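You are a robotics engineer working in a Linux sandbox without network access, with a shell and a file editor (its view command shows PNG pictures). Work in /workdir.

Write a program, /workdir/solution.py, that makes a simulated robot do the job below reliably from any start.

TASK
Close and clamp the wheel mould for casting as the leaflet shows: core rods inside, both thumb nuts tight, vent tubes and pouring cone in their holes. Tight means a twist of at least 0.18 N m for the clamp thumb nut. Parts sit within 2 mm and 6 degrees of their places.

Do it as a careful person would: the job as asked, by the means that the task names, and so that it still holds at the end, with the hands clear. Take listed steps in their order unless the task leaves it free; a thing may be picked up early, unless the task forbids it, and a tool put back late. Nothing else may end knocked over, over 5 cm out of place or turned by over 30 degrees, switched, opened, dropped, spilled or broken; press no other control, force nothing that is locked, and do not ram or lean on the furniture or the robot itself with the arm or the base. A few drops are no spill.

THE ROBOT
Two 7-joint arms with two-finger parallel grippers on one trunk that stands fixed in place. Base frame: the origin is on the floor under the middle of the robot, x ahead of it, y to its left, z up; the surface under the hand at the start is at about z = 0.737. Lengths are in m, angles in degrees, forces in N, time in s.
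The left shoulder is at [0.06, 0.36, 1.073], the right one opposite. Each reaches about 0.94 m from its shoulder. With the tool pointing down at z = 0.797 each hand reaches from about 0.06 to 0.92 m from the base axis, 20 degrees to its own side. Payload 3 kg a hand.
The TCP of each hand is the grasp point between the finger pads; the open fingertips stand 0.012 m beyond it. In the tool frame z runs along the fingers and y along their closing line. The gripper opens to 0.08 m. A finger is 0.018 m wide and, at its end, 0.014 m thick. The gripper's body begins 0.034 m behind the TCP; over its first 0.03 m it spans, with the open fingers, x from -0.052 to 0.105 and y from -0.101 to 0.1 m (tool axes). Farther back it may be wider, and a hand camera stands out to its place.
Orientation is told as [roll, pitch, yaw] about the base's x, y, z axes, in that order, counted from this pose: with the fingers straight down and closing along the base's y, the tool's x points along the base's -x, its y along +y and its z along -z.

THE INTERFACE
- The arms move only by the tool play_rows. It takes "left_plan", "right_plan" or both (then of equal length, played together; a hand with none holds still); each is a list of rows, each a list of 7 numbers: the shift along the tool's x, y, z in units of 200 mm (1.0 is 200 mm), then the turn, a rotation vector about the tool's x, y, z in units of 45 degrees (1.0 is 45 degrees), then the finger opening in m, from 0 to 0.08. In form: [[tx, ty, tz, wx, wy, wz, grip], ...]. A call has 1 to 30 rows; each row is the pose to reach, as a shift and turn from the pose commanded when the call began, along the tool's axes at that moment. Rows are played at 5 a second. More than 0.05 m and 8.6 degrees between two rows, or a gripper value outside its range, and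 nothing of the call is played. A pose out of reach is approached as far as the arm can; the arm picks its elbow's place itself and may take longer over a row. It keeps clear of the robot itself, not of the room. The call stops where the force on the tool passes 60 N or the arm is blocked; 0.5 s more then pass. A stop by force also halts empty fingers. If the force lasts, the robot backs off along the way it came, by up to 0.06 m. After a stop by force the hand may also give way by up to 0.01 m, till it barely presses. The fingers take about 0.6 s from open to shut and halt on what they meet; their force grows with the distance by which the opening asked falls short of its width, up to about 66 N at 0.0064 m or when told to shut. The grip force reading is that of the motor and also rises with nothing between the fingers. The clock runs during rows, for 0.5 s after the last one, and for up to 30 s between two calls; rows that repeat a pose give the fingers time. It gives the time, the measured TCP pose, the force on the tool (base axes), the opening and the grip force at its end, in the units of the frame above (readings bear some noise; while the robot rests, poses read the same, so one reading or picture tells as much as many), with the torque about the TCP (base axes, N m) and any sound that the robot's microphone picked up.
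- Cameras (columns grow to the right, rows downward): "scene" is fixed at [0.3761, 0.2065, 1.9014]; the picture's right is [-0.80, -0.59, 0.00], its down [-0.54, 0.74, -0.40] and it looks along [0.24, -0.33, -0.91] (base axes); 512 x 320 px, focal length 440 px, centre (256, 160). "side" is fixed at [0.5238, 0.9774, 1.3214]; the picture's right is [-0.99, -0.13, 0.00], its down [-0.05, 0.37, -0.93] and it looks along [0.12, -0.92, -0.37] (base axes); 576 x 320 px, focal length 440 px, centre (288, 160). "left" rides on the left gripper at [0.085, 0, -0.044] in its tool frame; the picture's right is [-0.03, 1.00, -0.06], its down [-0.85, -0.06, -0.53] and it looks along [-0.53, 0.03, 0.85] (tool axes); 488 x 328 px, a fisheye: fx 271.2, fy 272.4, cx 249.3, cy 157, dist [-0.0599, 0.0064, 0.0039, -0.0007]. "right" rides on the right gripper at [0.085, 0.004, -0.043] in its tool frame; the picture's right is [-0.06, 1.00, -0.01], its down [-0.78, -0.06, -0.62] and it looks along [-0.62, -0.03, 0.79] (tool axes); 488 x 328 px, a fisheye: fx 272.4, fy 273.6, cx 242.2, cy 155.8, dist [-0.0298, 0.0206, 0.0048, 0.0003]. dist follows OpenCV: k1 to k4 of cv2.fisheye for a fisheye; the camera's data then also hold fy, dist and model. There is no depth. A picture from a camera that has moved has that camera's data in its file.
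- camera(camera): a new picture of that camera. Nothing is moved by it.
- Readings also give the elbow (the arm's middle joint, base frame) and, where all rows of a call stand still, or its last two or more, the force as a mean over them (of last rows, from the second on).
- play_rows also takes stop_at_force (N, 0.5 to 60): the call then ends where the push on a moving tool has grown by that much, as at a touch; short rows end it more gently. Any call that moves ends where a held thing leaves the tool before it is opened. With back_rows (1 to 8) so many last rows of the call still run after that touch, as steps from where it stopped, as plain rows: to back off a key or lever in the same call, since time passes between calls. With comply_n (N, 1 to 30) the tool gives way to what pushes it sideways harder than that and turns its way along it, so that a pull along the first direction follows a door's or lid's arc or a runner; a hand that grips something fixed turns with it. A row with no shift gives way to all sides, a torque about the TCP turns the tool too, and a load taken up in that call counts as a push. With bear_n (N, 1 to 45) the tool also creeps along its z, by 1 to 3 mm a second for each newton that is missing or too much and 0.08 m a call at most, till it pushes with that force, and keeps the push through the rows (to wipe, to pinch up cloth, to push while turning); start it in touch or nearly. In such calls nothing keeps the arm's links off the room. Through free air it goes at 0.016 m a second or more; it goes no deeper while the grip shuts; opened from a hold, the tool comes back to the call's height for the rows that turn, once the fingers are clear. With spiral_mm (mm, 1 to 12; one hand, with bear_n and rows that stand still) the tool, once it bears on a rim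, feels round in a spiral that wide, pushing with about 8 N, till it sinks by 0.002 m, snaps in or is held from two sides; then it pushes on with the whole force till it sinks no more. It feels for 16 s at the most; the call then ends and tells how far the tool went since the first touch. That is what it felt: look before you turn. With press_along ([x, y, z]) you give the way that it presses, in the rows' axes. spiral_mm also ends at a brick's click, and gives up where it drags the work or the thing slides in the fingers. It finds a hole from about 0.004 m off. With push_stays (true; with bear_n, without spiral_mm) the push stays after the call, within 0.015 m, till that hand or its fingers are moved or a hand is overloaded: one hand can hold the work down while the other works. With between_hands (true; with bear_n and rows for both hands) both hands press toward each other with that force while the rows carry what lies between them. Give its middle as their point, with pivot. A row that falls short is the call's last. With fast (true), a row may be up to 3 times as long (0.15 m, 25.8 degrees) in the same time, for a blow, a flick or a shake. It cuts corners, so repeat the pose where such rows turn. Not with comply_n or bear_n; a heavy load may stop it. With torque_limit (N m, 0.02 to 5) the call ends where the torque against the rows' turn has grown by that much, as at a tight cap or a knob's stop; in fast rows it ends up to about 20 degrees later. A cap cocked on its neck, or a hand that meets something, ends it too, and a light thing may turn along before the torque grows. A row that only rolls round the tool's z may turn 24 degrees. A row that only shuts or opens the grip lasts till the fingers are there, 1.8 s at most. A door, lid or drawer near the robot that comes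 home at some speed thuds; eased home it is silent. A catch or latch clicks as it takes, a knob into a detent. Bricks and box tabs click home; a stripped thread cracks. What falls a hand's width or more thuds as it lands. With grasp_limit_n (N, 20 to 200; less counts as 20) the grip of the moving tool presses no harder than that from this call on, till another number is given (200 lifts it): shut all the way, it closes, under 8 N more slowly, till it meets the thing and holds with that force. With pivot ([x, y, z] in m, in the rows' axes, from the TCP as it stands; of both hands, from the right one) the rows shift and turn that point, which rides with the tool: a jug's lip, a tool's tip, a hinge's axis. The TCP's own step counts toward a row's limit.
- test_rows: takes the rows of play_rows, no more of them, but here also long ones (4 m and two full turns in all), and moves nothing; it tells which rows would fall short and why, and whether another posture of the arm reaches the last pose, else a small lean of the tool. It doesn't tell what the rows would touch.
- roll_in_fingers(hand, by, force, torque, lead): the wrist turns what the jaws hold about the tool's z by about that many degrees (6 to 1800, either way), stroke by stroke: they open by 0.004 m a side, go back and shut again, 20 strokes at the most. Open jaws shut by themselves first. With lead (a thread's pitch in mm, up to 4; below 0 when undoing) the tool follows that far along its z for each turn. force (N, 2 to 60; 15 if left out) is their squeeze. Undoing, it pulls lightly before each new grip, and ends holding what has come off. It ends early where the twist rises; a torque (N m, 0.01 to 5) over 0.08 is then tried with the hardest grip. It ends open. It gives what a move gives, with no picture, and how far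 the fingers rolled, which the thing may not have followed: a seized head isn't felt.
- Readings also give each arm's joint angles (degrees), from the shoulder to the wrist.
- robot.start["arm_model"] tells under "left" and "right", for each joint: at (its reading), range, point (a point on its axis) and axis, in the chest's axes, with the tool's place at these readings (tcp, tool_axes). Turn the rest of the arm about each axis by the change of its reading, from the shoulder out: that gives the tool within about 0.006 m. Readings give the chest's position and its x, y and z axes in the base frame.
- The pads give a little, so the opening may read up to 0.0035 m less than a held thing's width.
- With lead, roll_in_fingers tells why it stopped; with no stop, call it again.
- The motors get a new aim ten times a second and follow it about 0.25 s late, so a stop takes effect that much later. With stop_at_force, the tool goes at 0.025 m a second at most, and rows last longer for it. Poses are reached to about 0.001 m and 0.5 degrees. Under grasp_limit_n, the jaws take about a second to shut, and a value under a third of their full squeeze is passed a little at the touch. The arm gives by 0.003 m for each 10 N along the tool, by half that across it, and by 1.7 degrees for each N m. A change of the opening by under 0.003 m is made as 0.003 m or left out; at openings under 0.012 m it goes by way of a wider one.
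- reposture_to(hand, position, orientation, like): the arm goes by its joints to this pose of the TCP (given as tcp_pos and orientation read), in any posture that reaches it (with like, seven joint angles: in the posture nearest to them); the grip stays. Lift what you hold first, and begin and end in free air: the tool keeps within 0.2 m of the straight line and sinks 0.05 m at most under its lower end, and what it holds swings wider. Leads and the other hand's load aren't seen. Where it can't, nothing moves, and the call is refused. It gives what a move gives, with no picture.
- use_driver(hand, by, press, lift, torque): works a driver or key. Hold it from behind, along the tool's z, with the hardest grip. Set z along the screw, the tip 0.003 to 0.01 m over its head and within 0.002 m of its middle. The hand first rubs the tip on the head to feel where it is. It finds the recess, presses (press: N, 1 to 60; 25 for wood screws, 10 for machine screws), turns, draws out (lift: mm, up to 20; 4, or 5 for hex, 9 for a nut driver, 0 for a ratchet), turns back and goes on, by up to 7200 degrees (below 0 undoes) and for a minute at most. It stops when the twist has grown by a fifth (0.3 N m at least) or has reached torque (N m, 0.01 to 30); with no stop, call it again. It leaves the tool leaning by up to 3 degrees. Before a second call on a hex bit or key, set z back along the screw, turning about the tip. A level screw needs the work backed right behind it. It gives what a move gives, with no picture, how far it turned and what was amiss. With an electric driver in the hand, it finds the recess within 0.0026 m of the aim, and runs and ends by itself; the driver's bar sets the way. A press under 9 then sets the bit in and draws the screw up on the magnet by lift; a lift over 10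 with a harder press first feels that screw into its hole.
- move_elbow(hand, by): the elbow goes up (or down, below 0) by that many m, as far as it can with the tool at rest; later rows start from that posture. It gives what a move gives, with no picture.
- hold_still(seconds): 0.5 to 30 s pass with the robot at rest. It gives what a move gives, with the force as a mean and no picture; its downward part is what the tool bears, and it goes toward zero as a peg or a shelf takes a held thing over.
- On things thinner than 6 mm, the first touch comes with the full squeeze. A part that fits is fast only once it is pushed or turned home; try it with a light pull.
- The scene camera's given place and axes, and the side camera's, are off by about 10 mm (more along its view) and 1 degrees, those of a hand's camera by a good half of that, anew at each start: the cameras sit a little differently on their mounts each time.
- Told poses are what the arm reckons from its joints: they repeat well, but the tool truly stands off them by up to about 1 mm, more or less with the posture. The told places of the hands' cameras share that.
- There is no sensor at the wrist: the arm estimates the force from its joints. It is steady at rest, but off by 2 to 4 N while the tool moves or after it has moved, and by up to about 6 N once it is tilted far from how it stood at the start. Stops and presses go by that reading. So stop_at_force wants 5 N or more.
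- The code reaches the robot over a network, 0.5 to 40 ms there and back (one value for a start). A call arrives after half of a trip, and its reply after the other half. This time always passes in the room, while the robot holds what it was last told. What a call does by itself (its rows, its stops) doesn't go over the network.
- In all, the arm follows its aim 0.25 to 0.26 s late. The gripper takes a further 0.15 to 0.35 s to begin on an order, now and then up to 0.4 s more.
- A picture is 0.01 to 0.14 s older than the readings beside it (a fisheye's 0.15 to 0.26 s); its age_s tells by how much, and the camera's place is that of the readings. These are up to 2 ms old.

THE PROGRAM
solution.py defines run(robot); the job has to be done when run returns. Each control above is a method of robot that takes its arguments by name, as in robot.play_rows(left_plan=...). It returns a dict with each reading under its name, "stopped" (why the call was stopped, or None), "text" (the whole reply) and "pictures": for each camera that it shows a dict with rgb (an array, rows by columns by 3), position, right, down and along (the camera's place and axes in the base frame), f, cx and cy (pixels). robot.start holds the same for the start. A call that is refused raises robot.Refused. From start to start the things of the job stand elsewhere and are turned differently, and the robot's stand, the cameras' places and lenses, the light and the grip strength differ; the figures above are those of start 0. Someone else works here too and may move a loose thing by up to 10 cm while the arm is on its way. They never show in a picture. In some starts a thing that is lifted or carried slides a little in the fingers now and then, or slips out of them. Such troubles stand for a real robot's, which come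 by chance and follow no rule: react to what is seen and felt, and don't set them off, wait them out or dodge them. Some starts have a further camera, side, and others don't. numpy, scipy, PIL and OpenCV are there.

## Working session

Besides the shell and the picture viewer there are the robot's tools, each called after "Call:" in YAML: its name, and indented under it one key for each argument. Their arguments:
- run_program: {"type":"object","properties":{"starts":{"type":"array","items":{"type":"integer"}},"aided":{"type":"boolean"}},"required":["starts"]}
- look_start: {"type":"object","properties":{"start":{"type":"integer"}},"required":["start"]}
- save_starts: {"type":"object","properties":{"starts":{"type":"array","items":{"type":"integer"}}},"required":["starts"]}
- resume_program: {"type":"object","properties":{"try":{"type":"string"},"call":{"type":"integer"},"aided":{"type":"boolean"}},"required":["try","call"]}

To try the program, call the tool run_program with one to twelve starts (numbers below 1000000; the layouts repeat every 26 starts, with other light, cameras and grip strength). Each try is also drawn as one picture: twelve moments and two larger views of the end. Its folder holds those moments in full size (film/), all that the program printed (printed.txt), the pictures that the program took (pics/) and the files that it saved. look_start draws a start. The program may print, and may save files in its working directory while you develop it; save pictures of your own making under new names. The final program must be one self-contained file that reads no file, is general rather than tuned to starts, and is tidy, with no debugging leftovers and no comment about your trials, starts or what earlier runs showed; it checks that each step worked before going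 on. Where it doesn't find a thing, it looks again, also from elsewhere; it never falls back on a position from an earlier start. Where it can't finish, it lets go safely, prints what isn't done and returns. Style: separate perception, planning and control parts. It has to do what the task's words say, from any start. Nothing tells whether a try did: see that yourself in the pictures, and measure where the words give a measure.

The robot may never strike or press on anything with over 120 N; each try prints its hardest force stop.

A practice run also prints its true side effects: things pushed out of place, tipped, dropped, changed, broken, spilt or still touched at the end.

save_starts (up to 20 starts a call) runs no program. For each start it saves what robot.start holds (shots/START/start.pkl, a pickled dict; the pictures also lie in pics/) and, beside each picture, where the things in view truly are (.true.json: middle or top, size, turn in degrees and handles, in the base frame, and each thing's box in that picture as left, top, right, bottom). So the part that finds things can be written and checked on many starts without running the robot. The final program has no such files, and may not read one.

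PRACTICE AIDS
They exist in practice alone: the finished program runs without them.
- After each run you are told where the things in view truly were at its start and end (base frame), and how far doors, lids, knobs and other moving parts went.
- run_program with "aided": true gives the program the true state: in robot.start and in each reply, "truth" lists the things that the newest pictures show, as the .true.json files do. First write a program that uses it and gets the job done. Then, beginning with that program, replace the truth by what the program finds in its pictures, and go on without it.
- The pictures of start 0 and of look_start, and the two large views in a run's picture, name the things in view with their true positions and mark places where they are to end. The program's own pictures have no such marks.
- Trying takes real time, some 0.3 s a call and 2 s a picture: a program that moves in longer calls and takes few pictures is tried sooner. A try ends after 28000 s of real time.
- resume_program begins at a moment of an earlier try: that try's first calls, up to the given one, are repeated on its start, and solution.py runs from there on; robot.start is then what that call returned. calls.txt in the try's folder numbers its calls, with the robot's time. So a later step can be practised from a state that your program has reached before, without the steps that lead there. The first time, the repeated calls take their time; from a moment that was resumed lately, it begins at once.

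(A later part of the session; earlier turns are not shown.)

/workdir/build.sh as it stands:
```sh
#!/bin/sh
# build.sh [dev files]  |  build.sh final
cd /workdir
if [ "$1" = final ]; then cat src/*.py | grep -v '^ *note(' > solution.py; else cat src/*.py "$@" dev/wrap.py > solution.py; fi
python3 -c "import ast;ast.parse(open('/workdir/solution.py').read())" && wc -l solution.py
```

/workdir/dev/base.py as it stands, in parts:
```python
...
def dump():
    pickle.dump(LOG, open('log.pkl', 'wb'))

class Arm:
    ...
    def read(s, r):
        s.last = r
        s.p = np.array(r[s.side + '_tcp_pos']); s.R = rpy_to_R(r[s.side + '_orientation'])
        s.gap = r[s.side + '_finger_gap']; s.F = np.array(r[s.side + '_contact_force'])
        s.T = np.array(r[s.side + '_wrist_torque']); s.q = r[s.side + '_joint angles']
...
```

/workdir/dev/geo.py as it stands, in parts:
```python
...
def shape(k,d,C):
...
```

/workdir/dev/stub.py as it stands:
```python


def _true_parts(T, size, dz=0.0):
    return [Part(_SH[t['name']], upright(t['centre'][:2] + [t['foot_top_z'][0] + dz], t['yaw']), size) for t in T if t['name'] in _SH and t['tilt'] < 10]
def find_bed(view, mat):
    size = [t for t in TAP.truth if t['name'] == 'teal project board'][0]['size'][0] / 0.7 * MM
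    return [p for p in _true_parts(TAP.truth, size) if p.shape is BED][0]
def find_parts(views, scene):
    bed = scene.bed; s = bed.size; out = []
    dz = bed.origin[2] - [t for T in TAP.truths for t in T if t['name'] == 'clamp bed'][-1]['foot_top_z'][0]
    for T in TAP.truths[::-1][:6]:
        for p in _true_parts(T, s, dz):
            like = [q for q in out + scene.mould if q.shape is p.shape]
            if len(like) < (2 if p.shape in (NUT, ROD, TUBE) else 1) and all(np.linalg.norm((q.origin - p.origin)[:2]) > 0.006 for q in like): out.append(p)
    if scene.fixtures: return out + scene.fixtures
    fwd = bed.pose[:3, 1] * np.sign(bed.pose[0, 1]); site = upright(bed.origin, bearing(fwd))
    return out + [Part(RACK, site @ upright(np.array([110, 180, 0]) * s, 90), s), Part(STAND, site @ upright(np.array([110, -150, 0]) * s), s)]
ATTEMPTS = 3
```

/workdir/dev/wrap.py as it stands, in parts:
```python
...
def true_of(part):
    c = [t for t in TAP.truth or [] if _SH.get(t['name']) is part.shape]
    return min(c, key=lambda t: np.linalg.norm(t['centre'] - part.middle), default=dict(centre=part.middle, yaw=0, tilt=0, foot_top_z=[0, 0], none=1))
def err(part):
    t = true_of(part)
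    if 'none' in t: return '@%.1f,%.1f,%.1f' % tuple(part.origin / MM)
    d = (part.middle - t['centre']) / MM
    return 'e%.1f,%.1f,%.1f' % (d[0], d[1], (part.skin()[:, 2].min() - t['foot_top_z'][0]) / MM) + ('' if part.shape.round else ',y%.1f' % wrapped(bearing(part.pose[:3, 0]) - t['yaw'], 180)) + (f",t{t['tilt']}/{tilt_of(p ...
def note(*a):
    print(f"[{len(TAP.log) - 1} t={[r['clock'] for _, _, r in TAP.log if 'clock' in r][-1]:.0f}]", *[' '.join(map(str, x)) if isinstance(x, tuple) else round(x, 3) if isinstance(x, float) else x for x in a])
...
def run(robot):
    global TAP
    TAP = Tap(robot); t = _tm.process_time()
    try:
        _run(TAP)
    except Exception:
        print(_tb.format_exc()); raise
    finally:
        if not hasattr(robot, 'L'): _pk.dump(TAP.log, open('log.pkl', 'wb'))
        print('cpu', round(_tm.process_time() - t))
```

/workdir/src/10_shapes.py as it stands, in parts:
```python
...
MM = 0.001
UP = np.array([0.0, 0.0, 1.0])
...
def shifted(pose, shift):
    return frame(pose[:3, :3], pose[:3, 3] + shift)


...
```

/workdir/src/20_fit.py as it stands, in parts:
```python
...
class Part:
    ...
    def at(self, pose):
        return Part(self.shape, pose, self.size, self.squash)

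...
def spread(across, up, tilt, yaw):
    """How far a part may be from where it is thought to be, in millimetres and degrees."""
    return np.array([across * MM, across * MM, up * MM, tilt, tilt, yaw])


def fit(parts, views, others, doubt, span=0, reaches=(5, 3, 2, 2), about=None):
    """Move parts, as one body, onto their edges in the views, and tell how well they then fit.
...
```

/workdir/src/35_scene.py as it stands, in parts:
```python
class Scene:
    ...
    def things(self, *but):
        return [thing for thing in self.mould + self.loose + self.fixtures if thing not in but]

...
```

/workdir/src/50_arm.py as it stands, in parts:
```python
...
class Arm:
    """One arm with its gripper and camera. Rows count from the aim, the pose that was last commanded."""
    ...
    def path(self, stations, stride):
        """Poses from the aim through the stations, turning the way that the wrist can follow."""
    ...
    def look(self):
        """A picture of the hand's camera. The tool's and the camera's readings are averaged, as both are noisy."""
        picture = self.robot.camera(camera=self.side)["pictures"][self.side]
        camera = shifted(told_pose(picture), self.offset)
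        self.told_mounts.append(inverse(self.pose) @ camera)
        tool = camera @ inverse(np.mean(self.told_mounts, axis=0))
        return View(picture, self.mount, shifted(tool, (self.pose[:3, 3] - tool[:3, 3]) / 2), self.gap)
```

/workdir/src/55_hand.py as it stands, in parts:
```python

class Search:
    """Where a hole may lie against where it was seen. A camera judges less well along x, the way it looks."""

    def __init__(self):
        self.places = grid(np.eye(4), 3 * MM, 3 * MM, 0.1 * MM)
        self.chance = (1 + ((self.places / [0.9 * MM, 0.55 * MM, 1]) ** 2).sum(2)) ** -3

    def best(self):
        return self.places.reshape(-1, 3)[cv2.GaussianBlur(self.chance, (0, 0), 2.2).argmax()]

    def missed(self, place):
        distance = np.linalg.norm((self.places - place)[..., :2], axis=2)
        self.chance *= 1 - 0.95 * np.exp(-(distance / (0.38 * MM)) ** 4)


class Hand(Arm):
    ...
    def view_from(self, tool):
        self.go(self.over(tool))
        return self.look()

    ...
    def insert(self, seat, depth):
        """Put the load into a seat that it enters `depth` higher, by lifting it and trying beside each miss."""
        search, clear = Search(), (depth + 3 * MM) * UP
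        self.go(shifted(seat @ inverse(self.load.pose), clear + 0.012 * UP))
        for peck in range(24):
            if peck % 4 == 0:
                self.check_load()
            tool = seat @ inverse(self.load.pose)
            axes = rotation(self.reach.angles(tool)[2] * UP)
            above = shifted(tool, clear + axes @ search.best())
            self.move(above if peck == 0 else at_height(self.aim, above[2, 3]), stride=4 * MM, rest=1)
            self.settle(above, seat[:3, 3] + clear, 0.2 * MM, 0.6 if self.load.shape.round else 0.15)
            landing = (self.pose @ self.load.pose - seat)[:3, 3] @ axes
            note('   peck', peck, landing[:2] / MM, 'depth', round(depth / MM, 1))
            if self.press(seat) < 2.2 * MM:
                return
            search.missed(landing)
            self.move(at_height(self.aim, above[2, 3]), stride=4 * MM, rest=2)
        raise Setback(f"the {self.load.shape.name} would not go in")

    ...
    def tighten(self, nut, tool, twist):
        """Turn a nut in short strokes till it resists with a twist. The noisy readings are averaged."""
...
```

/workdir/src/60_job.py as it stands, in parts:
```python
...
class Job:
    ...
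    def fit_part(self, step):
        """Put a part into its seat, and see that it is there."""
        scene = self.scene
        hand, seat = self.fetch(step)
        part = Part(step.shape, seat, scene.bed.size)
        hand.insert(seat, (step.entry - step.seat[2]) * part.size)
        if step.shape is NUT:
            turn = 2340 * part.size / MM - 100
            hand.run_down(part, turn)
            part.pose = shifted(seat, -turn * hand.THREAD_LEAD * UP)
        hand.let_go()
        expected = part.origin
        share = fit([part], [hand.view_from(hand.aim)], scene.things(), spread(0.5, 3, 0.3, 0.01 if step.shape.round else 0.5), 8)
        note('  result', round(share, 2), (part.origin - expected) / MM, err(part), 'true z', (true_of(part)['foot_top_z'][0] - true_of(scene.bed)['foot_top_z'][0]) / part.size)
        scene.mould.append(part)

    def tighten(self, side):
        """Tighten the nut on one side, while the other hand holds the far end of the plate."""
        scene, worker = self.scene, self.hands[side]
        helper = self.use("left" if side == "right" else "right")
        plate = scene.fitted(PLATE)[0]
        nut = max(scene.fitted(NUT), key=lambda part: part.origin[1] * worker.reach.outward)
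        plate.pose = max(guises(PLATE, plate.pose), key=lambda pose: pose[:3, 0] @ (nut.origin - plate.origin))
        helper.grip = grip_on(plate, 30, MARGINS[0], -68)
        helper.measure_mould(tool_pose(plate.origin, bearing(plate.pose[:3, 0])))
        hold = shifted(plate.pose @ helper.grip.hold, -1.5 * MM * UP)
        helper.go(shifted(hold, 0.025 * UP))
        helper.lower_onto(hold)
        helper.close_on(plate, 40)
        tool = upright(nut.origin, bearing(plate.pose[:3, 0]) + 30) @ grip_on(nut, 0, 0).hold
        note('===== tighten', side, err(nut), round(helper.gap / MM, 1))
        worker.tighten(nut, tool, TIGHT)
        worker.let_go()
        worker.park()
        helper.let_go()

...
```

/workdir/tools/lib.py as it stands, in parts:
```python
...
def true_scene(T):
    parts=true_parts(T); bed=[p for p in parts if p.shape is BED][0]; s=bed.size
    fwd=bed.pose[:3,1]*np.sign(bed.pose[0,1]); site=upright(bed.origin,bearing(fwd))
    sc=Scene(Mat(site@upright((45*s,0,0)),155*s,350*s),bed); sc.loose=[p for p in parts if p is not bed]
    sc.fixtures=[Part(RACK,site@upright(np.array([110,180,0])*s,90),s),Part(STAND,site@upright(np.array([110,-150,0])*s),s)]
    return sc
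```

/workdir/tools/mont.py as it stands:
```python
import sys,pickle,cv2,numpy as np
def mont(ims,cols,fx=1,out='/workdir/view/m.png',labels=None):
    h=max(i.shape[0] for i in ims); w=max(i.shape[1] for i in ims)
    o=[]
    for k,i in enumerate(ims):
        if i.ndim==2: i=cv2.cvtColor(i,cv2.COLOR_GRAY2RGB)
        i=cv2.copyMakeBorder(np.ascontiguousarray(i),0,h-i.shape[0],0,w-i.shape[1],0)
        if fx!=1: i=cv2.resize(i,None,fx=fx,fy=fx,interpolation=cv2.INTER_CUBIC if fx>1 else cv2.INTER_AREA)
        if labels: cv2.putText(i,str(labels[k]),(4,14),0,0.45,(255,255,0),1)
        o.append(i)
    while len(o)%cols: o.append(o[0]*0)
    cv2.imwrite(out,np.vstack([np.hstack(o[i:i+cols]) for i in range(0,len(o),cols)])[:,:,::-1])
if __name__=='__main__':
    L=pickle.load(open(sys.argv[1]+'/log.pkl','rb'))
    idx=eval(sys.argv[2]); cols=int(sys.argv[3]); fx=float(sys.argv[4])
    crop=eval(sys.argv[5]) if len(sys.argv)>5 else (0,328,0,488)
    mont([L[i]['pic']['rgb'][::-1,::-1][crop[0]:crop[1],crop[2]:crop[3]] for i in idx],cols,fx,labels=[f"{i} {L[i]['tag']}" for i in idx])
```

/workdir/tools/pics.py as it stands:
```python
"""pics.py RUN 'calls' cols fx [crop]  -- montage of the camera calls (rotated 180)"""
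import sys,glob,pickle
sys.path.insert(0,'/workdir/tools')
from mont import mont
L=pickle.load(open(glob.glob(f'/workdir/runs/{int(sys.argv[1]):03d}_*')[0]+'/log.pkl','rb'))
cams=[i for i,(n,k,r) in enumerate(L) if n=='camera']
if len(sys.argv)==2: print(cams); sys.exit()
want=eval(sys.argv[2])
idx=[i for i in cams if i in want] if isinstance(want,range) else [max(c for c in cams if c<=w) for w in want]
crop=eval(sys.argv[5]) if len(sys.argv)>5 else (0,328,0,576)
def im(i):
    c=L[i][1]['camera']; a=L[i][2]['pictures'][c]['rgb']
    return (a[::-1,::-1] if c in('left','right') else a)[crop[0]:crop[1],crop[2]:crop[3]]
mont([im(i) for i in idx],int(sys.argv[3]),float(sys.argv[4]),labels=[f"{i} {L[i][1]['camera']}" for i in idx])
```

```bash
cd /workdir && ls -la runs/019*/ runs/013*/log.pkl; ls runs/019*/pics | head -12; ls runs/019*/pics | wc -l;  ls runs/019*/pics | tail -3; grep -c camera runs/019*/calls.txt; sed -n 60,82p runs/019*/calls.txt | cut -c1-200
```

```text
-rw-r--r-- 1 agent agent 58813272 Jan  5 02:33 runs/013_start24/log.pkl

runs/019_start2/:
total 1568
drwxr-xr-x  4 agent agent    4096 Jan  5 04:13 .
drwxr-xr-x 19 agent agent    4096 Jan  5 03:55 ..
-rw-r--r--  1 agent agent   17349 Jan  1  1970 calls.txt
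drwxr-xr-x  2 agent agent    4096 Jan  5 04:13 film
-rw-r--r--  1 agent agent 1486001 Jan  1  1970 film.png
drwxr-xr-x  2 agent agent    4096 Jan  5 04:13 pics
-rw-r--r--  1 agent agent   16027 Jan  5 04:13 printed.txt
-rw-r--r--  1 agent agent   63392 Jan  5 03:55 solution.py
000_left.json
000_left.png
000_right.json
000_right.png
000_scene.json
000_scene.png
000_side.json
000_side.png
004_left.json
004_left.png
006_left.json
006_left.png
168
821_left.png
854_left.json
854_left.png
80
60 105.5 s play_rows
61 107.7 s play_rows
62 112.0 s play_rows
63 112.0 s camera
64 113.4 s play_rows
65 114.9 s play_rows
66 116.4 s play_rows
67 118.0 s play_rows
68 119.5 s play_rows
69 121.0 s play_rows
70 122.6 s play_rows
71 124.1 s play_rows
72 125.6 s play_rows
73 127.2 s play_rows
74 128.7 s play_rows
75 131.2 s play_rows
76 132.7 s play_rows
77 134.8 s play_rows
78 137.1 s play_rows
79 137.2 s camera
80 141.1 s play_rows
81 141.1 s camera
82 143.1 s play_rows
```

```bash
cd /workdir && python3 - <<'E'
p='dev/wrap.py'; s=open(p).read()
s=s.replace("if not hasattr(robot, 'L'): _pk.dump(TAP.log, open('log.pkl', 'wb'))","""if type(robot).__name__ != 'Replay':
            for n, k, r in TAP.log:
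                if n == 'camera': r['pictures'][k['camera']]['rgb'] = None
            _pk.dump(TAP.log, open('log.pkl', 'wb'))""")
open(p,'w').write(s)
E
ls runs/019*/pics/*.png | sed -n '28,36p'; python3 -c "
import sys,glob,cv2; sys.path.insert(0,'tools')
from mont import mont
F=sorted(glob.glob('runs/019*/pics/*.png'))
mont([cv2.imread(F[i])[::-1,::-1,::-1] for i in (26,31,32,34)],2,1.3,labels=[F[i][-14:] for i in (26,31,32,34)])"
```

```text
runs/019_start2/pics/064_left.png
runs/019_start2/pics/067_left.png
runs/019_start2/pics/070_left.png
runs/019_start2/pics/074_left.png
runs/019_start2/pics/079_left.png
runs/019_start2/pics/098_left.png
runs/019_start2/pics/101_left.png
runs/019_start2/pics/103_left.png
runs/019_start2/pics/105_left.png
```

View /workdir/view/m.png

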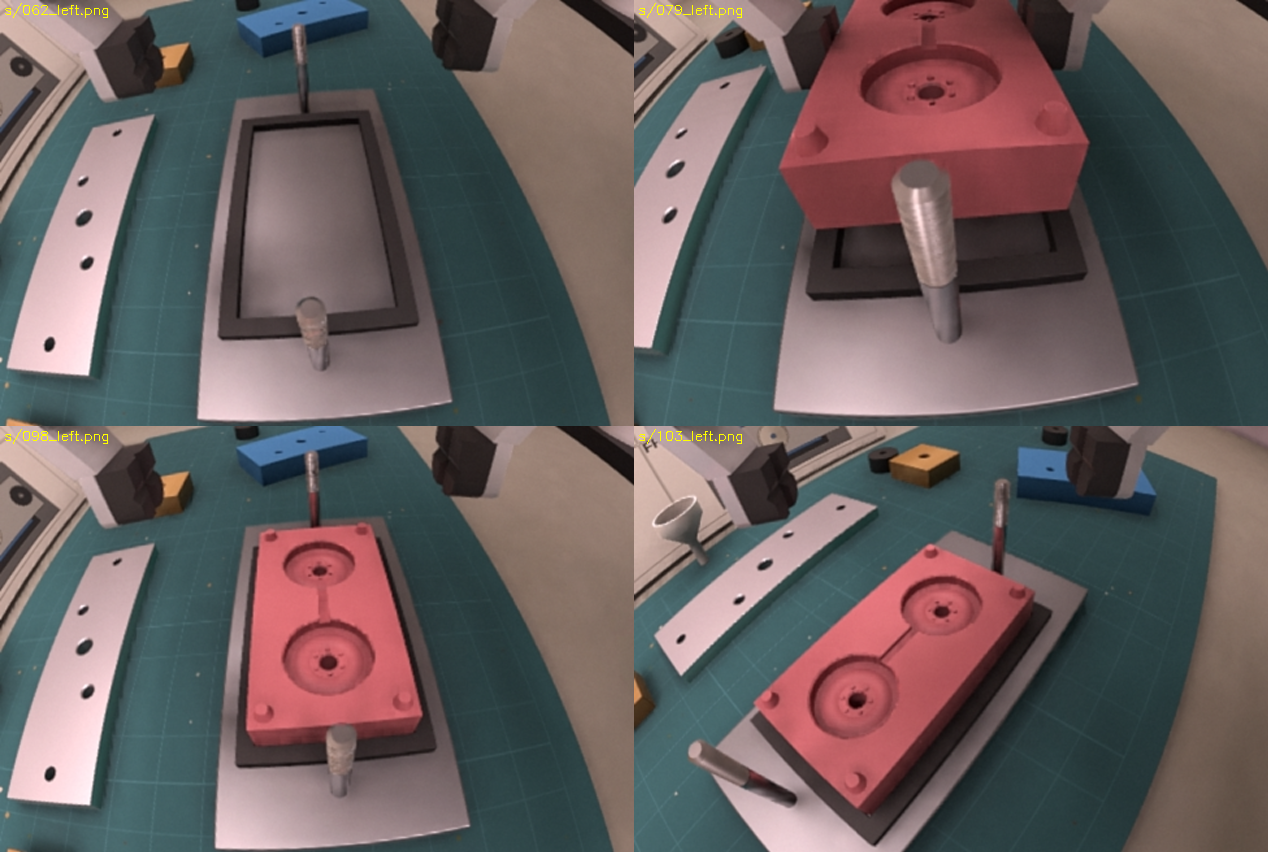

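```bash
cd /workdir && python3 - <<'E'
p='src/60_job.py'; s=open(p).read()
a=s.index("        expected = part.origin\n"); b=s.index("    def tighten(self, side)")
s=s[:a]+'''        scene.mould.append(part)
        views = [hand.view_from(hand.aim)]
        fit(scene.mould, views, scene.things(), spread(5, 0.1, 0.02, 4), 14, (8, 5, 3, 2, 2))
        seen = part.at(part.pose)
        share = fit([seen], views, scene.things(part), spread(0.5, 3, 0.3, 0.01 if step.shape.round else 0.5), 8)
        note('  result', round(share, 2), (seen.origin - part.origin) / MM, err(seen), 'true z', (true_of(part)['foot_top_z'][0] - true_of(scene.bed)['foot_top_z'][0]) / part.size)

'''+s[b:]
s=s.replace("hold = shifted(plate.pose @ helper.grip.hold, -1.5 * MM * UP)","hold = plate.pose @ helper.grip.hold")
open(p,'w').write(s)
p='dev/stub.py'; s=open(p).read()
s=s.replace("ATTEMPTS = 3","ATTEMPTS = 3\nPECKS = 10")
open(p,'w').write(s)
p='src/55_hand.py'; s=open(p).read()
s=s.replace("for peck in range(24)","for peck in range(PECKS)").replace("\n\nclass Search","\n\nPECKS = 24\n\n\nclass Search")
open(p,'w').write(s)
E
cat > tools/replay.py <<'E'
"""Replays a run's log through a program (no checks on the commands), for offline study."""
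import glob,pickle,cv2,numpy as np
class Done(BaseException): pass
def load_log(run,pics=True):
    d=glob.glob(f'/workdir/runs/{int(run):03d}_*')[0]; L=pickle.load(open(d+'/log.pkl','rb'))
    C=[r['pictures'][k['camera']] for n,k,r in L if n=='camera']
    F=sorted(glob.glob(d+'/pics/*.png'),key=lambda f:int(f.split('/')[-1].split('_')[0]))[-len(C):]
    for c,f in zip(C,F):
        if pics and c['rgb'] is None: c['rgb']=np.ascontiguousarray(cv2.imread(f)[:,:,::-1])
    return L
class Replay:
    class Refused(Exception): pass
    def __init__(s,run,upto=10**9):
        s.L=load_log(run); s.start=s.L[0][2]; s.i=0; s.upto=upto
    def __getattr__(s,n):
        def f(**kw):
            s.i+=1
            if s.i>=len(s.L) or s.i>s.upto or s.L[s.i][0]!=n: raise Done(f'{s.i} {n}')
            return s.L[s.i][2]
        return f
def load_views(run,Arm):
    """All hand views of a run, by call number, with uncalibrated mounts."""
    R=Replay(run); rd=dict(R.start); arms={s:Arm(R,s,rd) for s in('left','right')}; V={}
    for i,(n,kw,r) in enumerate(R.L):
        if n=='camera':
            if kw['camera'] in arms: R.i=i-1; V[i]=arms[kw['camera']].look(); V[i].side=kw['camera']; V[i].truth=r.get('truth')
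        else: rd.update(r)
    return R,arms,V
E
sed -i "s|^L=pickle.load.*|from replay import load_log; L=load_log(sys.argv[1])|" tools/pics.py; sed -i "s/sc=Scene(Mat(site@upright((45\*s,0,0)),155\*s,350\*s),bed);/sc=Scene(Mat(site@upright((45*s,0,0)),155*s,350*s)); sc.mould=[bed];/" tools/lib.py; ./build.sh dev/stub.py
```

```text
1305 solution.py
```

Call:
run_program:
  starts: [2,3]
  aided: true

```text
start 2: the program ran to its end; ended at 921 s after 589 calls; force stops 0; side effects: none; picture: runs/020_start2/film.png
truly, at the start (base frame, m): pink mould half middle [0.646, 0.283, 0.76], turned -13.0 degrees; blue mould half middle [0.644, -0.128, 0.758], turned -151.0 degrees; pressure plate middle [0.749, 0.059, 0.754], turned 94.0 degrees; vent tube middle [0.715, 0.231, 0.776], turned 119.0 degrees; pouring cone middle [0.811, 0.082, 0.771], turned -40.0 degrees; clamp thumb nut middle [0.785, -0.07, 0.756], turned 86.0 degrees; clamp thumb nut middle [0.7, -0.203, 0.756], turned -44.0 degrees; clamp bed middle [0.64, 0.06, 0.778], turned -88.0 degrees; teal project board middle [0.682, 0.061, 0.753], turned -88.0 degrees
truly, at the end (base frame, m): pink mould half middle [0.633, 0.055, 0.769], turned -87.0 degrees; blue mould half middle [0.605, -0.056, 0.764], turned -131.0 degrees; pressure plate middle [0.749, 0.059, 0.754], turned 94.0 degrees; brass core rod middle [0.634, 0.033, 0.776], turned -132.0 degrees; vent tube middle [0.715, 0.231, 0.776], turned 119.0 degrees; brass core rod middle [0.632, 0.077, 0.776], turned -72.0 degrees; vent tube middle [0.74, 0.17, 0.777], turned -149.0 degrees; pouring cone middle [0.811, 0.082, 0.771], turned -40.0 degrees; clamp thumb nut middle [0.785, -0.07, 0.756], turned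 86.0 degrees; clamp thumb nut middle [0.701, -0.203, 0.756], turned -44.0 degrees
 13.95] [0.3 2.1 0.7]
[474 t=736]     down [-0.02  0.25  7.75] [-1.   0.6  2.4]
[475 t=738]     down [-0.02  0.32  7.65] [0.3 1.4 2.5]
[487 t=755]    peck 2 [0.63 0.36] depth 13.9
[488 t=758]     down [0.18 0.75 7.55] [0.7 1.  2. ]
[489 t=760]     down [0.31 0.73 7.55] [0.2 1.  1.3]
[492 t=764]    peck 3 [ 0.28 -0.21] depth 13.9
[493 t=766]     down [ 0.53  0.32 14.35] [-0.1  0.7  2. ]
[494 t=768]     down [ 0.45 -0.16  8.56] [1.1 2.1 2.7]
[495 t=770]     down [0.38 0.22 7.65] [1.1 1.2 2.6]
[496 t=772]     down [ 0.38 -0.02  7.35] [1.6 2.5 1.6]
[498 t=774]   in hand 0.18 [-0.53  0.04  0.09] [ 0.   -0.02 -2.27] e-0.0,1.3,5.2,y0.2,t2/0 50.4
[509 t=790]    peck 4 [-0.73  0.15] depth 13.9
[510 t=792]     down [ 0.94 -0.26 16.16] [ 0.8  1.4 -0.1]
[511 t=794]     down [0.58 0.2  8.26] [0.4 1.1 1.3]
[512 t=796]     down [ 0.38 -0.23  8.26] [0.1 1.3 2. ]
[516 t=802]    peck 5 [-0.55 -0.26] depth 13.9
[517 t=804]     down [0.38 0.04 8.26] [-0.8  0.3  2.9]
[518 t=806]     down [0.38 0.04 8.26] [-0.8  0.4  2.7]
[530 t=824]    peck 6 [0.33 0.27] depth 13.9
[531 t=825]     down [ 0.17  0.19 16.07] [-0.2  4.5  1.4]
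[532 t=828]     down [0.31 0.85 8.36] [0.1 1.7 2.5]
[533 t=830]     down [0.56 0.62 8.16] [0.1 2.5 2.8]
[540 t=840]    peck 7 [ 0.68 -0.07] depth 13.9
[541 t=843]     down [0.96 0.62 8.36] [-1.   2.1  2.9]
[542 t=845]     down [0.96 0.62 8.36] [-0.4  2.   2.7]
[544 t=846]   in hand 0.27 [ 0.02 -1.41  0.02] [ 0.    0.   -0.06] e2.3,0.9,7.0,y0.2 50.0
[549 t=853]    peck 8 [-0.18 -0.46] depth 13.9
[550 t=856]     down [ 1.44 -0.19  8.13] [0.8 2.1 2.2]
[551 t=857]     down [ 1.44 -0.06  8.13] [0.7 2.3 2.6]
[561 t=872]    peck 9 [-0.03  0.46] depth 13.9
[562 t=875]     down [ 0.47 -0.05 10.34] [2.2 1.9 1.2]
[563 t=876]     down [ 0.47 -0.09 10.24] [2.1 2.2 2.4]
Setback: the blue mould half would not go in.
[564 t=878] SETBACK
   [565] ! play_rows stopped in row 9 (right hand): the held thing left the tool; 
Setback: the right arm was stopped on its way.
[565 t=880] SETBACK
[580 t=903] survey 0.144 0.326 half e0.0,0.0,-1.3,y0.0,t7/0 late e0.0,0.0,-1.3,y0.0 tube e0.0,0.0,-1.3 tube e0.0,0.0,-1.3 cone e0.0,0.0,-1.3  nut e0.0,0.0,-1.3  nut e0.0,0.0,-1.3
[580 t=903] ===== blue mould half blue mould half True left 2.0 [   0.   -0. -131.] [ -0.  -0. -87.]
[584 t=910]   mould 0.87 clam e0.5,0.6,-1.1,y-0.1 pink e0.2,0.3,-0.4,y-0.1
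[588 t=915]   located 0.32 e-0.8,0.5,2.9,y0.3,t7/0
Setback: the blue mould half is not where it was.
[588 t=915] SETBACK
too many setbacks
cpu 9

start 3: the program crashed; ended at 726 s after 429 calls; force stops 0; side effects: none; picture: runs/020_start3/film.png
truly, at the start (base frame, m): pink mould half middle [0.606, 0.299, 0.759], turned -6.0 degrees; blue mould half middle [0.605, -0.117, 0.757], turned 64.0 degrees; pressure plate middle [0.737, 0.054, 0.753], turned 82.0 degrees; brass core rod middle [0.702, 0.332, 0.763], turned 73.0 degrees; vent tube middle [0.704, 0.244, 0.776], turned 13.0 degrees; brass core rod middle [0.723, 0.279, 0.765], turned 151.0 degrees; vent tube middle [0.723, 0.191, 0.778], turned 54.0 degrees; pouring cone middle [0.648, -0.044, 0.771], turned 165.0 degrees; clamp thumb nut middle [0.778, -0.01, 0.755], turned -96.0 degrees; clamp thumb nut middle [0.765, -0.163, 0.755], turned 101.0 degrees; clamp bed middle [0.615, 0.078, 0.778], turned -90.0 degrees; teal project board middle [0.659, 0.078, 0.752], turned -90.0 degrees
truly, at the end (base frame, m): pink mould half middle [0.606, 0.078, 0.769], turned -100.0 degrees; blue mould half middle [0.606, 0.077, 0.785], turned 80.0 degrees; pressure plate middle [0.605, 0.077, 0.797], turned 80.0 degrees; brass core rod middle [0.61, 0.101, 0.776], turned 35.0 degrees; vent tube middle [0.704, 0.244, 0.776], turned 13.0 degrees; brass core rod middle [0.602, 0.055, 0.776], turned 97.0 degrees; vent tube middle [0.723, 0.191, 0.778], turned 54.0 degrees; pouring cone middle [0.648, -0.044, 0.771], turned 165.0 degrees; clamp thumb nut middle [0.617, 0.141, 0.808], turned -81.0 degrees; clamp thumb nut middle [0.594, 0.014, 0.808], turned -138.0 degrees; clamp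 bed middle [0.606, 0.078, 0.778], turned -100.0 degrees; teal project board middle [0.659, 0.078, 0.752], turned -90.0 degrees; mould leaflet middle [0.937, 0.089, 0.872], turned -89.0 degrees
41.1 -81.0 [0.801, 0.815] -99.0
[413 t=703]     tight [-0.08 -0.13] [0.19 0.31 0.55] 41.6 -138.0 [0.801, 0.815] -100.0
[419 t=709]     tight [ 0.05 -0.07] [0.73 0.88 0.43] 40.4 -139.0 [0.801, 0.815] -100.0
   [423] ! play_rows right hand out of reach, approached as far as the arm can: row 2 (row 2: joint 7 at its end (1 is at the shoulder); short by 0.011 m and 7.0 degrees)
Setback: the right arm was stopped on its way.
[423 t=715] SETBACK
   [427] ! play_rows right hand out of reach, approached as far as the arm can: row 2 (row 2: joint 7 at its end (1 is at the shoulder); short by 0.003 m and 7.0 degrees)
Setback: the right arm was stopped on its way.
[427 t=724] SETBACK
   [428] ! play_rows right hand out of reach, approached as far as the arm can: row 2 (row 2: joint 7 at its end (1 is at the shoulder); short by 0.003 m and 7.0 degrees)
Setback: the right arm was stopped on its way.
[428 t=725] SETBACK
too many setbacks
   [429] ! play_rows right hand out of reach, approached as far as the arm can: row 2 (row 2: joint 7 at its end (1 is at the shoulder); short by 0.013 m and 7.0 degrees)
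Traceback (most recent call last):
  File "solution.py", line 1297, in run
    _run(TAP)
    ~~~~^^^^^
  File "solution.py", line 1239, in run
    hand.park()
    ~~~~~~~~~^^
  File "solution.py", line 901, in park
    self.go(tool_pose(place, 0))
    ~~~~~~~^^^^^^^^^^^^^^^^^^^^^
  File "solution.py", line 892, in go
    self.travel(tool, self.level(self.aim, tool))
    ~~~~~~~~~~~^^^^^^^^^^^^^^^^^^^^^^^^^^^^^^^^^^
  File "solution.py", line 809, in travel
    raise Setback(f"the {self.side} arm was stopped on its way")
<run_path>.Setback: the right arm was stopped on its way

cpu 14
Traceback (most recent call last):
  File "solution.py", line 1297, in run
    _run(TAP)
    ~~~~^^^^^
  File "solution.py", line 1239, in run
    hand.park()
    ~~~~~~~~~^^
  File "solution.py", line 901, in park
    self.go(tool_pose(place, 0))
    ~~~~~~~^^^^^^^^^^^^^^^^^^^^^
  File "solution.py", line 892, in go
    self.travel(tool, self.level(self.aim, tool))
    ~~~~~~~~~~~^^^^^^^^^^^^^^^^^^^^^^^^^^^^^^^^^^
  File "solution.py", line 809, in travel
    raise Setback(f"the {self.side} arm was stopped on its way")
<run_path>.Setback: the right arm was stopped on its way
```

```bash
cd /workdir; grep -v -e ' down ' runs/020_start3/printed.txt | cut -c1-190 | awk '!/stroke/ || NR%4==0' | head -120
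```

```text
[17 t=29] left calibrated 1.0 [615.11  78.03 748.76] 0.981 e0.1,0.0,-0.3,y-0.0
[32 t=60] right calibrated 0.99 [615.15  77.83 747.99] 0.983 e0.2,-0.2,-1.0,y-0.1
[45 t=83] survey 0.15 0.342 half e0.0,0.0,-0.2,y0.0 half e0.0,0.0,-0.2,y0.0 late e0.0,0.0,-0.2,y0.0  rod e0.0,0.0,-0.2 tube e0.0,0.0,-0.2  rod e0.0,0.0,-0.2 tube e0.0,0.0,-0.2 cone e0.0,0.0,
[45 t=83] ===== pink mould half pink mould half True left 2.2 [ 0. -0. -6.] [ -0.   0. -90.]
[49 t=90]   mould 1.0 clam e0.1,0.2,-0.1,y-0.0
[53 t=96]   located 0.03 e3.5,89.3,-0.0,y1.4
Setback: the pink mould half is not where it was.
[53 t=96] SETBACK
[67 t=121] survey 0.15 0.342 half e0.0,0.0,-0.0,y0.0 half e0.0,0.0,-0.0,y0.0 late e0.0,0.0,-0.0,y0.0  rod e0.0,0.0,-0.0 tube e0.0,0.0,-0.0  rod e0.0,0.0,-0.0 tube e0.0,0.0,-0.0 cone e0.0,0.0
[67 t=121] ===== pink mould half pink mould half True left 6.8 [ -2. -20.  -6.] [-20.   0. -90.]
[71 t=128]   mould 0.98 clam e0.1,0.4,-0.3,y0.0
[75 t=135]   located 0.94 e-0.2,-0.3,-0.0,y-0.4
[78 t=139]   hover 0.75 e-0.2,-0.3,0.0,y-0.4
[85 t=148]   gripped e-0.3,-0.2,0.1,y-0.5 51.1 53.0 19.5 [-1.3 -1.3  1.4]
[88 t=155]   in hand 0.8 [ 0.21  0.15 -0.42] [0.01 0.09 0.05] e0.2,0.2,1.2,y0.3 51.1
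[90 t=158]    peck 0 [-0.01 -0.12] depth 4.7
[96 t=168]   result 0.84 [ 0.25  0.08 -0.05] e0.5,0.4,0.8,y-0.0 true z 9.173
[96 t=168] ===== core rod core rod True left 2.4 [ 0. -0. -1.] [ -0.   0. -42.]
[100 t=174]   mould 0.93 clam e0.0,0.2,-0.1,y-0.0 pink e0.3,-0.0,1.1,y-0.0
[104 t=180]   located 0.93 e-0.3,-0.0,-0.4
[107 t=186]   hover 0.92 e-0.3,-0.1,-0.5
[113 t=193]   gripped e-0.3,-0.0,-0.5,t1/0 4.7 5.7 41.4 [-1.  -0.1  1.2]
[116 t=199]   in hand 0.59 [ 0.    0.09 -0.  ] [ 0.  0. -0.] e-0.0,-0.0,-0.0 4.7
[120 t=205]    peck 0 [0.02 0.18] depth 9.4
[125 t=214]   result 0.88 [-0.13 -0.13 -0.59] e0.3,0.1,0.4 true z 12.23
[125 t=214] ===== core rod core rod True left 2.8 [  0.  -0. -15.] [ -0.   0. -42.]
[129 t=219]   mould 0.94 clam e0.1,0.2,0.0,y-0.0 pink e0.3,-0.2,1.3,y0.0
[133 t=225]   located 0.64 e-0.1,-0.1,-0.5
[136 t=229]   hover 0.53 e-0.0,-0.1,-0.5
[141 t=235]   gripped e0.0,-0.1,-0.6 4.7 5.7 41.7 [-0.6 -1.3  1.6]
[144 t=240]   in hand 0.59 [-0.    0.12 -0.  ] [ 0. -0. -0.] e0.2,-0.2,0.1 4.7
[146 t=243]    peck 0 [-0.14  0.09] depth 9.4
[151 t=252]   result 0.83 [-0.08 -0.25 -1.13] e0.2,0.1,-0.2 true z 12.23
[151 t=252] ===== blue mould half blue mould half True right 1.2 [ 0. -0. 64.] [ 0.  0. 90.]
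[156 t=263]   mould 0.96 clam e0.0,-0.2,-0.1,y-0.1 pink e0.2,-0.6,1.2,y0.0
[160 t=269]   located 0.84 e-0.5,-0.4,0.8,y-0.4
[163 t=273]   hover 0.88 e-0.5,-0.4,0.6,y-0.4
[169 t=280]   gripped e-0.6,-0.3,0.5,y-0.4 51.5 53.0 17.4 [-0.2 -1.2  1.1]
[172 t=286]   in hand 0.88 [ 0.11  0.17 -0.03] [ 0.    0.01 -0.08] e-0.4,0.0,1.0,y0.2 51.5
[176 t=292]    peck 0 [-0.05 -0.02] depth 14.5
[181 t=301]   result 0.96 [ 0.09 -0.15  0.22] e0.3,0.0,1.1,y0.1 true z 27.518
[181 t=301] ===== pressure plate pressure plate True left 3.4 [  0.  -0. -98.] [  0.   0. -90.]
[186 t=313]   mould 0.93 clam e0.2,0.2,-0.1,y-0.1 pink e0.3,-0.3,1.1,y0.1 blue e0.3,0.5,0.7,y0.2
[190 t=318]   located 0.99 e0.0,-0.5,-0.2,y-0.3
[193 t=322]   hover 0.97 e-0.0,-0.5,-0.3,y-0.3
[200 t=330]   gripped e-0.0,-0.5,-0.3,y-0.3 46.8 47.1 40.9 [-1.  -1.1  0.2]
[203 t=335]   in hand 0.94 [ 0.14  0.15 -0.15] [-0.01 -0.01  0.  ] e-0.2,-0.6,0.4,y-0.0 46.8
[211 t=347]    peck 0 [0.09 0.05] depth 14.2
[216 t=356]   result 0.98 [ 0.06 -0.18 -0.45] e0.3,-0.7,-0.6,y-0.0 true z 45.863
[216 t=356] ===== thumb nut thumb nut True right 1.0 [ 0. -0. 29.] [ 0.  0. 46.]
[221 t=367]   mould 0.92 clam e-0.1,-0.6,0.6,y-0.2 pink e0.1,-0.7,1.6,y-0.0 blue e0.3,0.2,1.2,y-0.0 pres e0.1,-0.7,0.9,y-0.3
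[225 t=373]   located 0.95 e0.4,-0.2,0.6
[228 t=378]   hover 0.88 e0.4,-0.2,0.4
[233 t=384]   gripped e-0.7,-0.3,0.6 24.1 25.3 41.5 [2.  0.4 1. ]
[236 t=390]   in hand 0.97 [-0.   -0.35 -0.  ] [-0.  0.  0.] e0.1,0.3,0.6 24.1
[247 t=406]    peck 0 [-0.07  0.5 ] depth 1.0
[261 t=434]     stroke 180 True -0.07 [ 1.8 -1.9 -0.6] [0.805, 0.819]
[277 t=466]     stroke 180 True -0.01 [ 0.7 -3.5  1.2] [0.803, 0.817]
   [293] ! play_rows stopped in row 5 (right hand): the torque grew by the amount asked; 
[298 t=503]   result 0.98 [ 0.09  0.56 -0.54] e-0.2,-0.1,0.7 true z 52.997
[298 t=503] ===== thumb nut thumb nut False right 2.6 [ 2. -7. 16.] [ 5. -5. 48.]
[302 t=512]   located 0.97 e0.2,-0.1,0.7
[305 t=516]   hover 0.86 e0.3,-0.2,0.7
[309 t=520]   gripped e0.2,-0.2,0.8 24.1 25.3 41.3 [1.3 0.4 2.8]
[312 t=526]   in hand 0.72 [-0.    0.52  0.  ] [-0. -0.  0.] e-0.7,-0.1,0.8 24.1
[316 t=533] ===== thumb nut thumb nut True right 1.0 [-0. -0. 48.] [ 0.  0. 53.]
[320 t=539]   mould 0.68 clam e-0.1,-1.1,2.6,y-0.4 pink e-0.1,-1.0,3.7,y-0.7 blue e0.1,-1.3,3.2,y-0.3 pres e0.2,-0.1,4.8,y-0.5,t3/0
[324 t=545]   located 0.88 e-0.3,-0.8,0.9
[327 t=549]   hover 0.95 e-0.3,-0.7,0.8
[331 t=553]   gripped e-0.2,-0.5,0.5 24.1 25.3 40.9 [-0.4 -0.1  2.6]
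[334 t=558]   in hand 0.95 [0.   0.02 0.  ] [ 0.  0. -0.] e-0.2,0.4,0.8 24.1
[345 t=575]    peck 0 [ 0.26 -0.1 ] depth 1.0
[351 t=586]     stroke 180 True 0.02 [0.1 1.8 0.8] [0.806, 0.82]
[367 t=618]     stroke 180 True -0.02 [-0.1  0.7  1.7] [0.804, 0.818]
[383 t=651]     stroke 180 True 0.04 [-0.8 -5.   4.5] [0.802, 0.816]
   [387] ! play_rows stopped in row 9 (right hand): the torque grew by the amount asked; 
[392 t=666]   result 0.9 [ 1.81  0.21 -1.7 ] e-0.1,0.3,1.5 true z 52.997
[397 t=677]   mould 0.83 clam e-0.2,-0.1,0.1,y-0.4 pink e-0.3,0.5,1.3,y-0.5 blue e-0.1,0.1,0.8,y-0.3 pres e-0.2,0.8,1.1,y0.3
[400 t=684] ===== tighten right e-0.1,-0.4,1.0 46.8
   [407] ! play_rows right hand out of reach, approached as far as the arm can: row 1 (row 1: joint 7 at its end (1 is at the shoulder); short by 0.0 m and 8.0 degrees)
[407 t=697]     tight [0.07] [0.17 0.18 0.07] 41.1 -81.0 [0.801, 0.815] -99.0
[413 t=703]     tight [-0.08 -0.13] [0.19 0.31 0.55] 41.6 -138.0 [0.801, 0.815] -100.0
[419 t=709]     tight [ 0.05 -0.07] [0.73 0.88 0.43] 40.4 -139.0 [0.801, 0.815] -100.0
   [423] ! play_rows right hand out of reach, approached as far as the arm can: row 2 (row 2: joint 7 at its end (1 is at the shoulder); short by 0.011 m and 7.0 degrees)
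Setback: the right arm was stopped on its way.
[423 t=715] SETBACK
   [427] ! play_rows right hand out of reach, approached as far as the arm can: row 2 (row 2: joint 7 at its end (1 is at the shoulder); short by 0.003 m and 7.0 degrees)
Setback: the right arm was stopped on its way.
[427 t=724] SETBACK
   [428] ! play_rows right hand out of reach, approached as far as the arm can: row 2 (row 2: joint 7 at its end (1 is at the shoulder); short by 0.003 m and 7.0 degrees)
Setback: the right arm was stopped on its way.
[428 t=725] SETBACK
too many setbacks
   [429] ! play_rows right hand out of reach, approached as far as the arm can: row 2 (row 2: joint 7 at its end (1 is at the shoulder); short by 0.013 m and 7.0 degrees)
Traceback (most recent call last):
  File "solution.py", line 1297, in run
    _run(TAP)
    ~~~~^^^^^
  File "solution.py", line 1239, in run
    hand.park()
    ~~~~~~~~~^^
  File "solution.py", line 901, in park
    self.go(tool_pose(place, 0))
    ~~~~~~~^^^^^^^^^^^^^^^^^^^^^
  File "solution.py", line 892, in go
    self.travel(tool, self.level(self.aim, tool))
    ~~~~~~~~~~~^^^^^^^^^^^^^^^^^^^^^^^^^^^^^^^^^^
  File "solution.py", line 809, in travel
    raise Setback(f"the {self.side} arm was stopped on its way")
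<run_path>.Setback: the right arm was stopped on its way

cpu 14
Traceback (most recent call last):
  File "solution.py", line 1297, in run
    _run(TAP)
    ~~~~^^^^^
```

```bash
cd /workdir && cat runs/020_start2/printed.txt | cut -c1-150 | sed -n '4,78p' | grep -v -e located -e hover
```

```text
[45 t=84] ===== pink mould half pink mould half True left 2.3 [  0.  -0. -13.] [ -0.   0. -88.]
[49 t=91]   mould 0.99 clam e-0.0,0.2,-1.0,y-0.1
[60 t=105]   gripped e-0.3,0.0,-0.6,y-0.0 49.3 50.6 19.1 [-0.9  0.7  1.6]
[63 t=112]   in hand 0.21 [ 0.41 -1.34 -0.04] [ 0.   -0.    2.97] e-1.3,1.0,4.0,y-2.9 49.0
[74 t=129]    peck 0 [0.1  0.49] depth 4.5
[75 t=130]     down [ 0.16 -0.05  7.77] [-1.7  2.2  2.4]
[76 t=132]     down [ 1.37 -0.37  7.36] [-0.2  0.2  1.3]
[88 t=149]    peck 1 [ 0.4  -0.27] depth 4.5
[89 t=150]     down [ 0.14 -0.67  8.17] [ 0.9 -0.5  0.1]
[90 t=152]     down [-0.04 -0.3   8.48] [-0.2  0.4  1. ]
[102 t=169]    peck 2 [-1.75  0.92] depth 4.5
[103 t=170]     down [0.77 1.83 8.07] [-0.5  0.6  1.4]
[104 t=172]     down [0.7  1.83 8.17] [ 0.9 -0.2  1.6]
[116 t=189]    peck 3 [-0.26 -0.49] depth 4.5
[117 t=191]     down [-0.57  0.17  6.59] [0.  1.9 1.3]
[118 t=192]     down [-0.51  0.3   6.39] [0.5 0.9 2. ]
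[120 t=193]   in hand 0.29 [0.25 0.06 0.34] [ 0.02 -0.05 -0.05] e-1.3,0.7,4.9,y-2.9,t3/0 49.3
[124 t=199]    peck 4 [-0.04 -0.09] depth 4.5
[125 t=200]     down [-0.07  0.16  5.95] [-0.1 -1.   1.5]
[126 t=202]     down [-0.07  0.13  5.95] [-0.2 -1.1  2.5]
[129 t=206]    peck 5 [-0.51  0.01] depth 4.5
[130 t=207]     down [0.57 0.68 6.14] [-1.2  0.2  2.4]
[131 t=209]     down [0.73 0.6  5.95] [-1.5  1.5  1. ]
[138 t=218]    peck 6 [0.66 0.02] depth 4.5
[139 t=220]     down [ 0.18 -0.92  6.33] [ 1.2 -1.3  2.4]
[140 t=222]     down [ 0.38 -1.42  5.93] [0.7 0.2 2.1]
[145 t=228]    peck 7 [-0.35  0.31] depth 4.5
[146 t=230]     down [0.1  0.58 6.14] [ 1.4 -1.6  1. ]
[147 t=232]     down [0.2  0.54 6.14] [ 0.1 -0.9  1.4]
[149 t=233]   in hand 0.41 [-0.09  0.23  0.46] [ 0.01 -0.04 -0.56] e-1.5,0.5,4.5,y-2.7,t3/0 49.3
[153 t=238]    peck 8 [0.25 0.06] depth 4.5
[154 t=240]     down [ 0.25 -0.75  5.58] [ 0.5 -0.8  1.9]
[155 t=241]     down [ 0.58 -0.64  5.58] [ 0.  -0.9  1.8]
[163 t=253]    peck 9 [-0.96  0.05] depth 4.5
[164 t=254]     down [0.08 0.99 5.58] [ 1.4 -0.6  0.9]
[165 t=256]     down [0.38 1.09 5.58] [ 0.3 -0.3  1.2]
Setback: the pink mould half would not go in.
[166 t=257] SETBACK
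[168 t=262]   in hand 0.52 [0.11 0.26 0.34] [ 0.01 -0.02 -0.26] e-0.8,-0.7,3.3,y-1.6,t3/1 49.3
[170 t=265]     down [1.64 0.36 5.1 ] [ 0.5 -1.2  0.9]
[171 t=266]     down [1.67 0.41 5.01] [ 0.1 -0.4 -0.1]
[187 t=295] survey 0.144 0.326 half e0.0,0.0,-0.8,y0.0 half e0.0,0.0,-0.8,y0.0 late e0.0,0.0,-0.8,y0.0  rod e0.0,0.0,-0.8 tube e0.0,0.0,-0.8  rod e0.0
[187 t=295] ===== pink mould half pink mould half True left 2.3 [ 0. -0.  5.] [ -0.   0. -88.]
[191 t=301]   mould 0.97 clam e0.3,0.1,-1.1,y0.2
[203 t=318]   gripped e-0.4,0.6,-0.6,y0.0 49.3 50.6 17.6 [ 0.1 -0.5  1.5]
[206 t=325]   in hand 0.13 [ 0.22  0.33 -0.02] [ 0.   -0.01 -1.69] e0.7,1.1,4.7,y1.2 49.3
[217 t=342]    peck 0 [-0.1   0.17] depth 4.5
[218 t=344]     down [0.27 0.11 4.71] [0.3 0.  1.7]
[219 t=345]     down [ 0.57 -0.19  4.71] [ 0.9 -0.9  2.9]
[225 t=353]    peck 1 [ 0.16 -0.04] depth 4.5
[226 t=355]     down [ 0.27 -0.66  4.71] [-0.6 -0.2  0.1]
[227 t=357]     down [ 0.17 -0.36  4.71] [-0.2 -0.4  0.8]
[236 t=369]    peck 2 [-0.35 -0.12] depth 4.5
[237 t=371]     down [0.07 0.71 4.81] [-1.6  0.5  1.4]
[238 t=373]     down [0.07 0.64 4.61] [0.6 0.9 3.5]
[249 t=388]    peck 3 [0.76 0.09] depth 4.5
[250 t=390]     down [ 0.46 -1.12  4.71] [-0.1  0.6  2. ]
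[251 t=392]     down [ 0.86 -1.12  4.71] [0.4 0.5 0.9]
[253 t=393]   in hand 0.17 [-0.07 -0.02  0.  ] [-0.   -0.01  0.03] e1.6,0.2,3.8,y1.4 49.3
[260 t=403]    peck 4 [-0.56  0.11] depth 4.5
[261 t=404]     down [0.18 0.5  7.01] [0.  1.4 2.2]
[262 t=406]     down [0.09 0.6  7.01] [ 1.4 -0.7  1.2]
[272 t=420]    peck 5 [ 0.18 -0.49] depth 4.5
[273 t=422]     down [-0.22 -0.4   6.81] [ 0.8 -0.9  1.7]
[274 t=423]     down [-0.28 -0.3   6.81] [ 1.5 -0.7  3.7]
[277 t=427]    peck 6 [0.32 0.4 ] depth 4.5
[278 t=428]     down [ 0.52 -0.4   6.91] [-1.1  0.9  3.4]
[279 t=430]     down [ 0.52 -0.5   6.91] [0.5 0.  2.2]
[283 t=435]    peck 7 [ 0.79 -0.32] depth 4.5
[284 t=437]     down [ 0.02 -0.6   6.51] [ 0.6 -0.2  0.9]
[285 t=438]     down [-0.08 -0.4   6.51] [-0.3 -1.   0.6]
```

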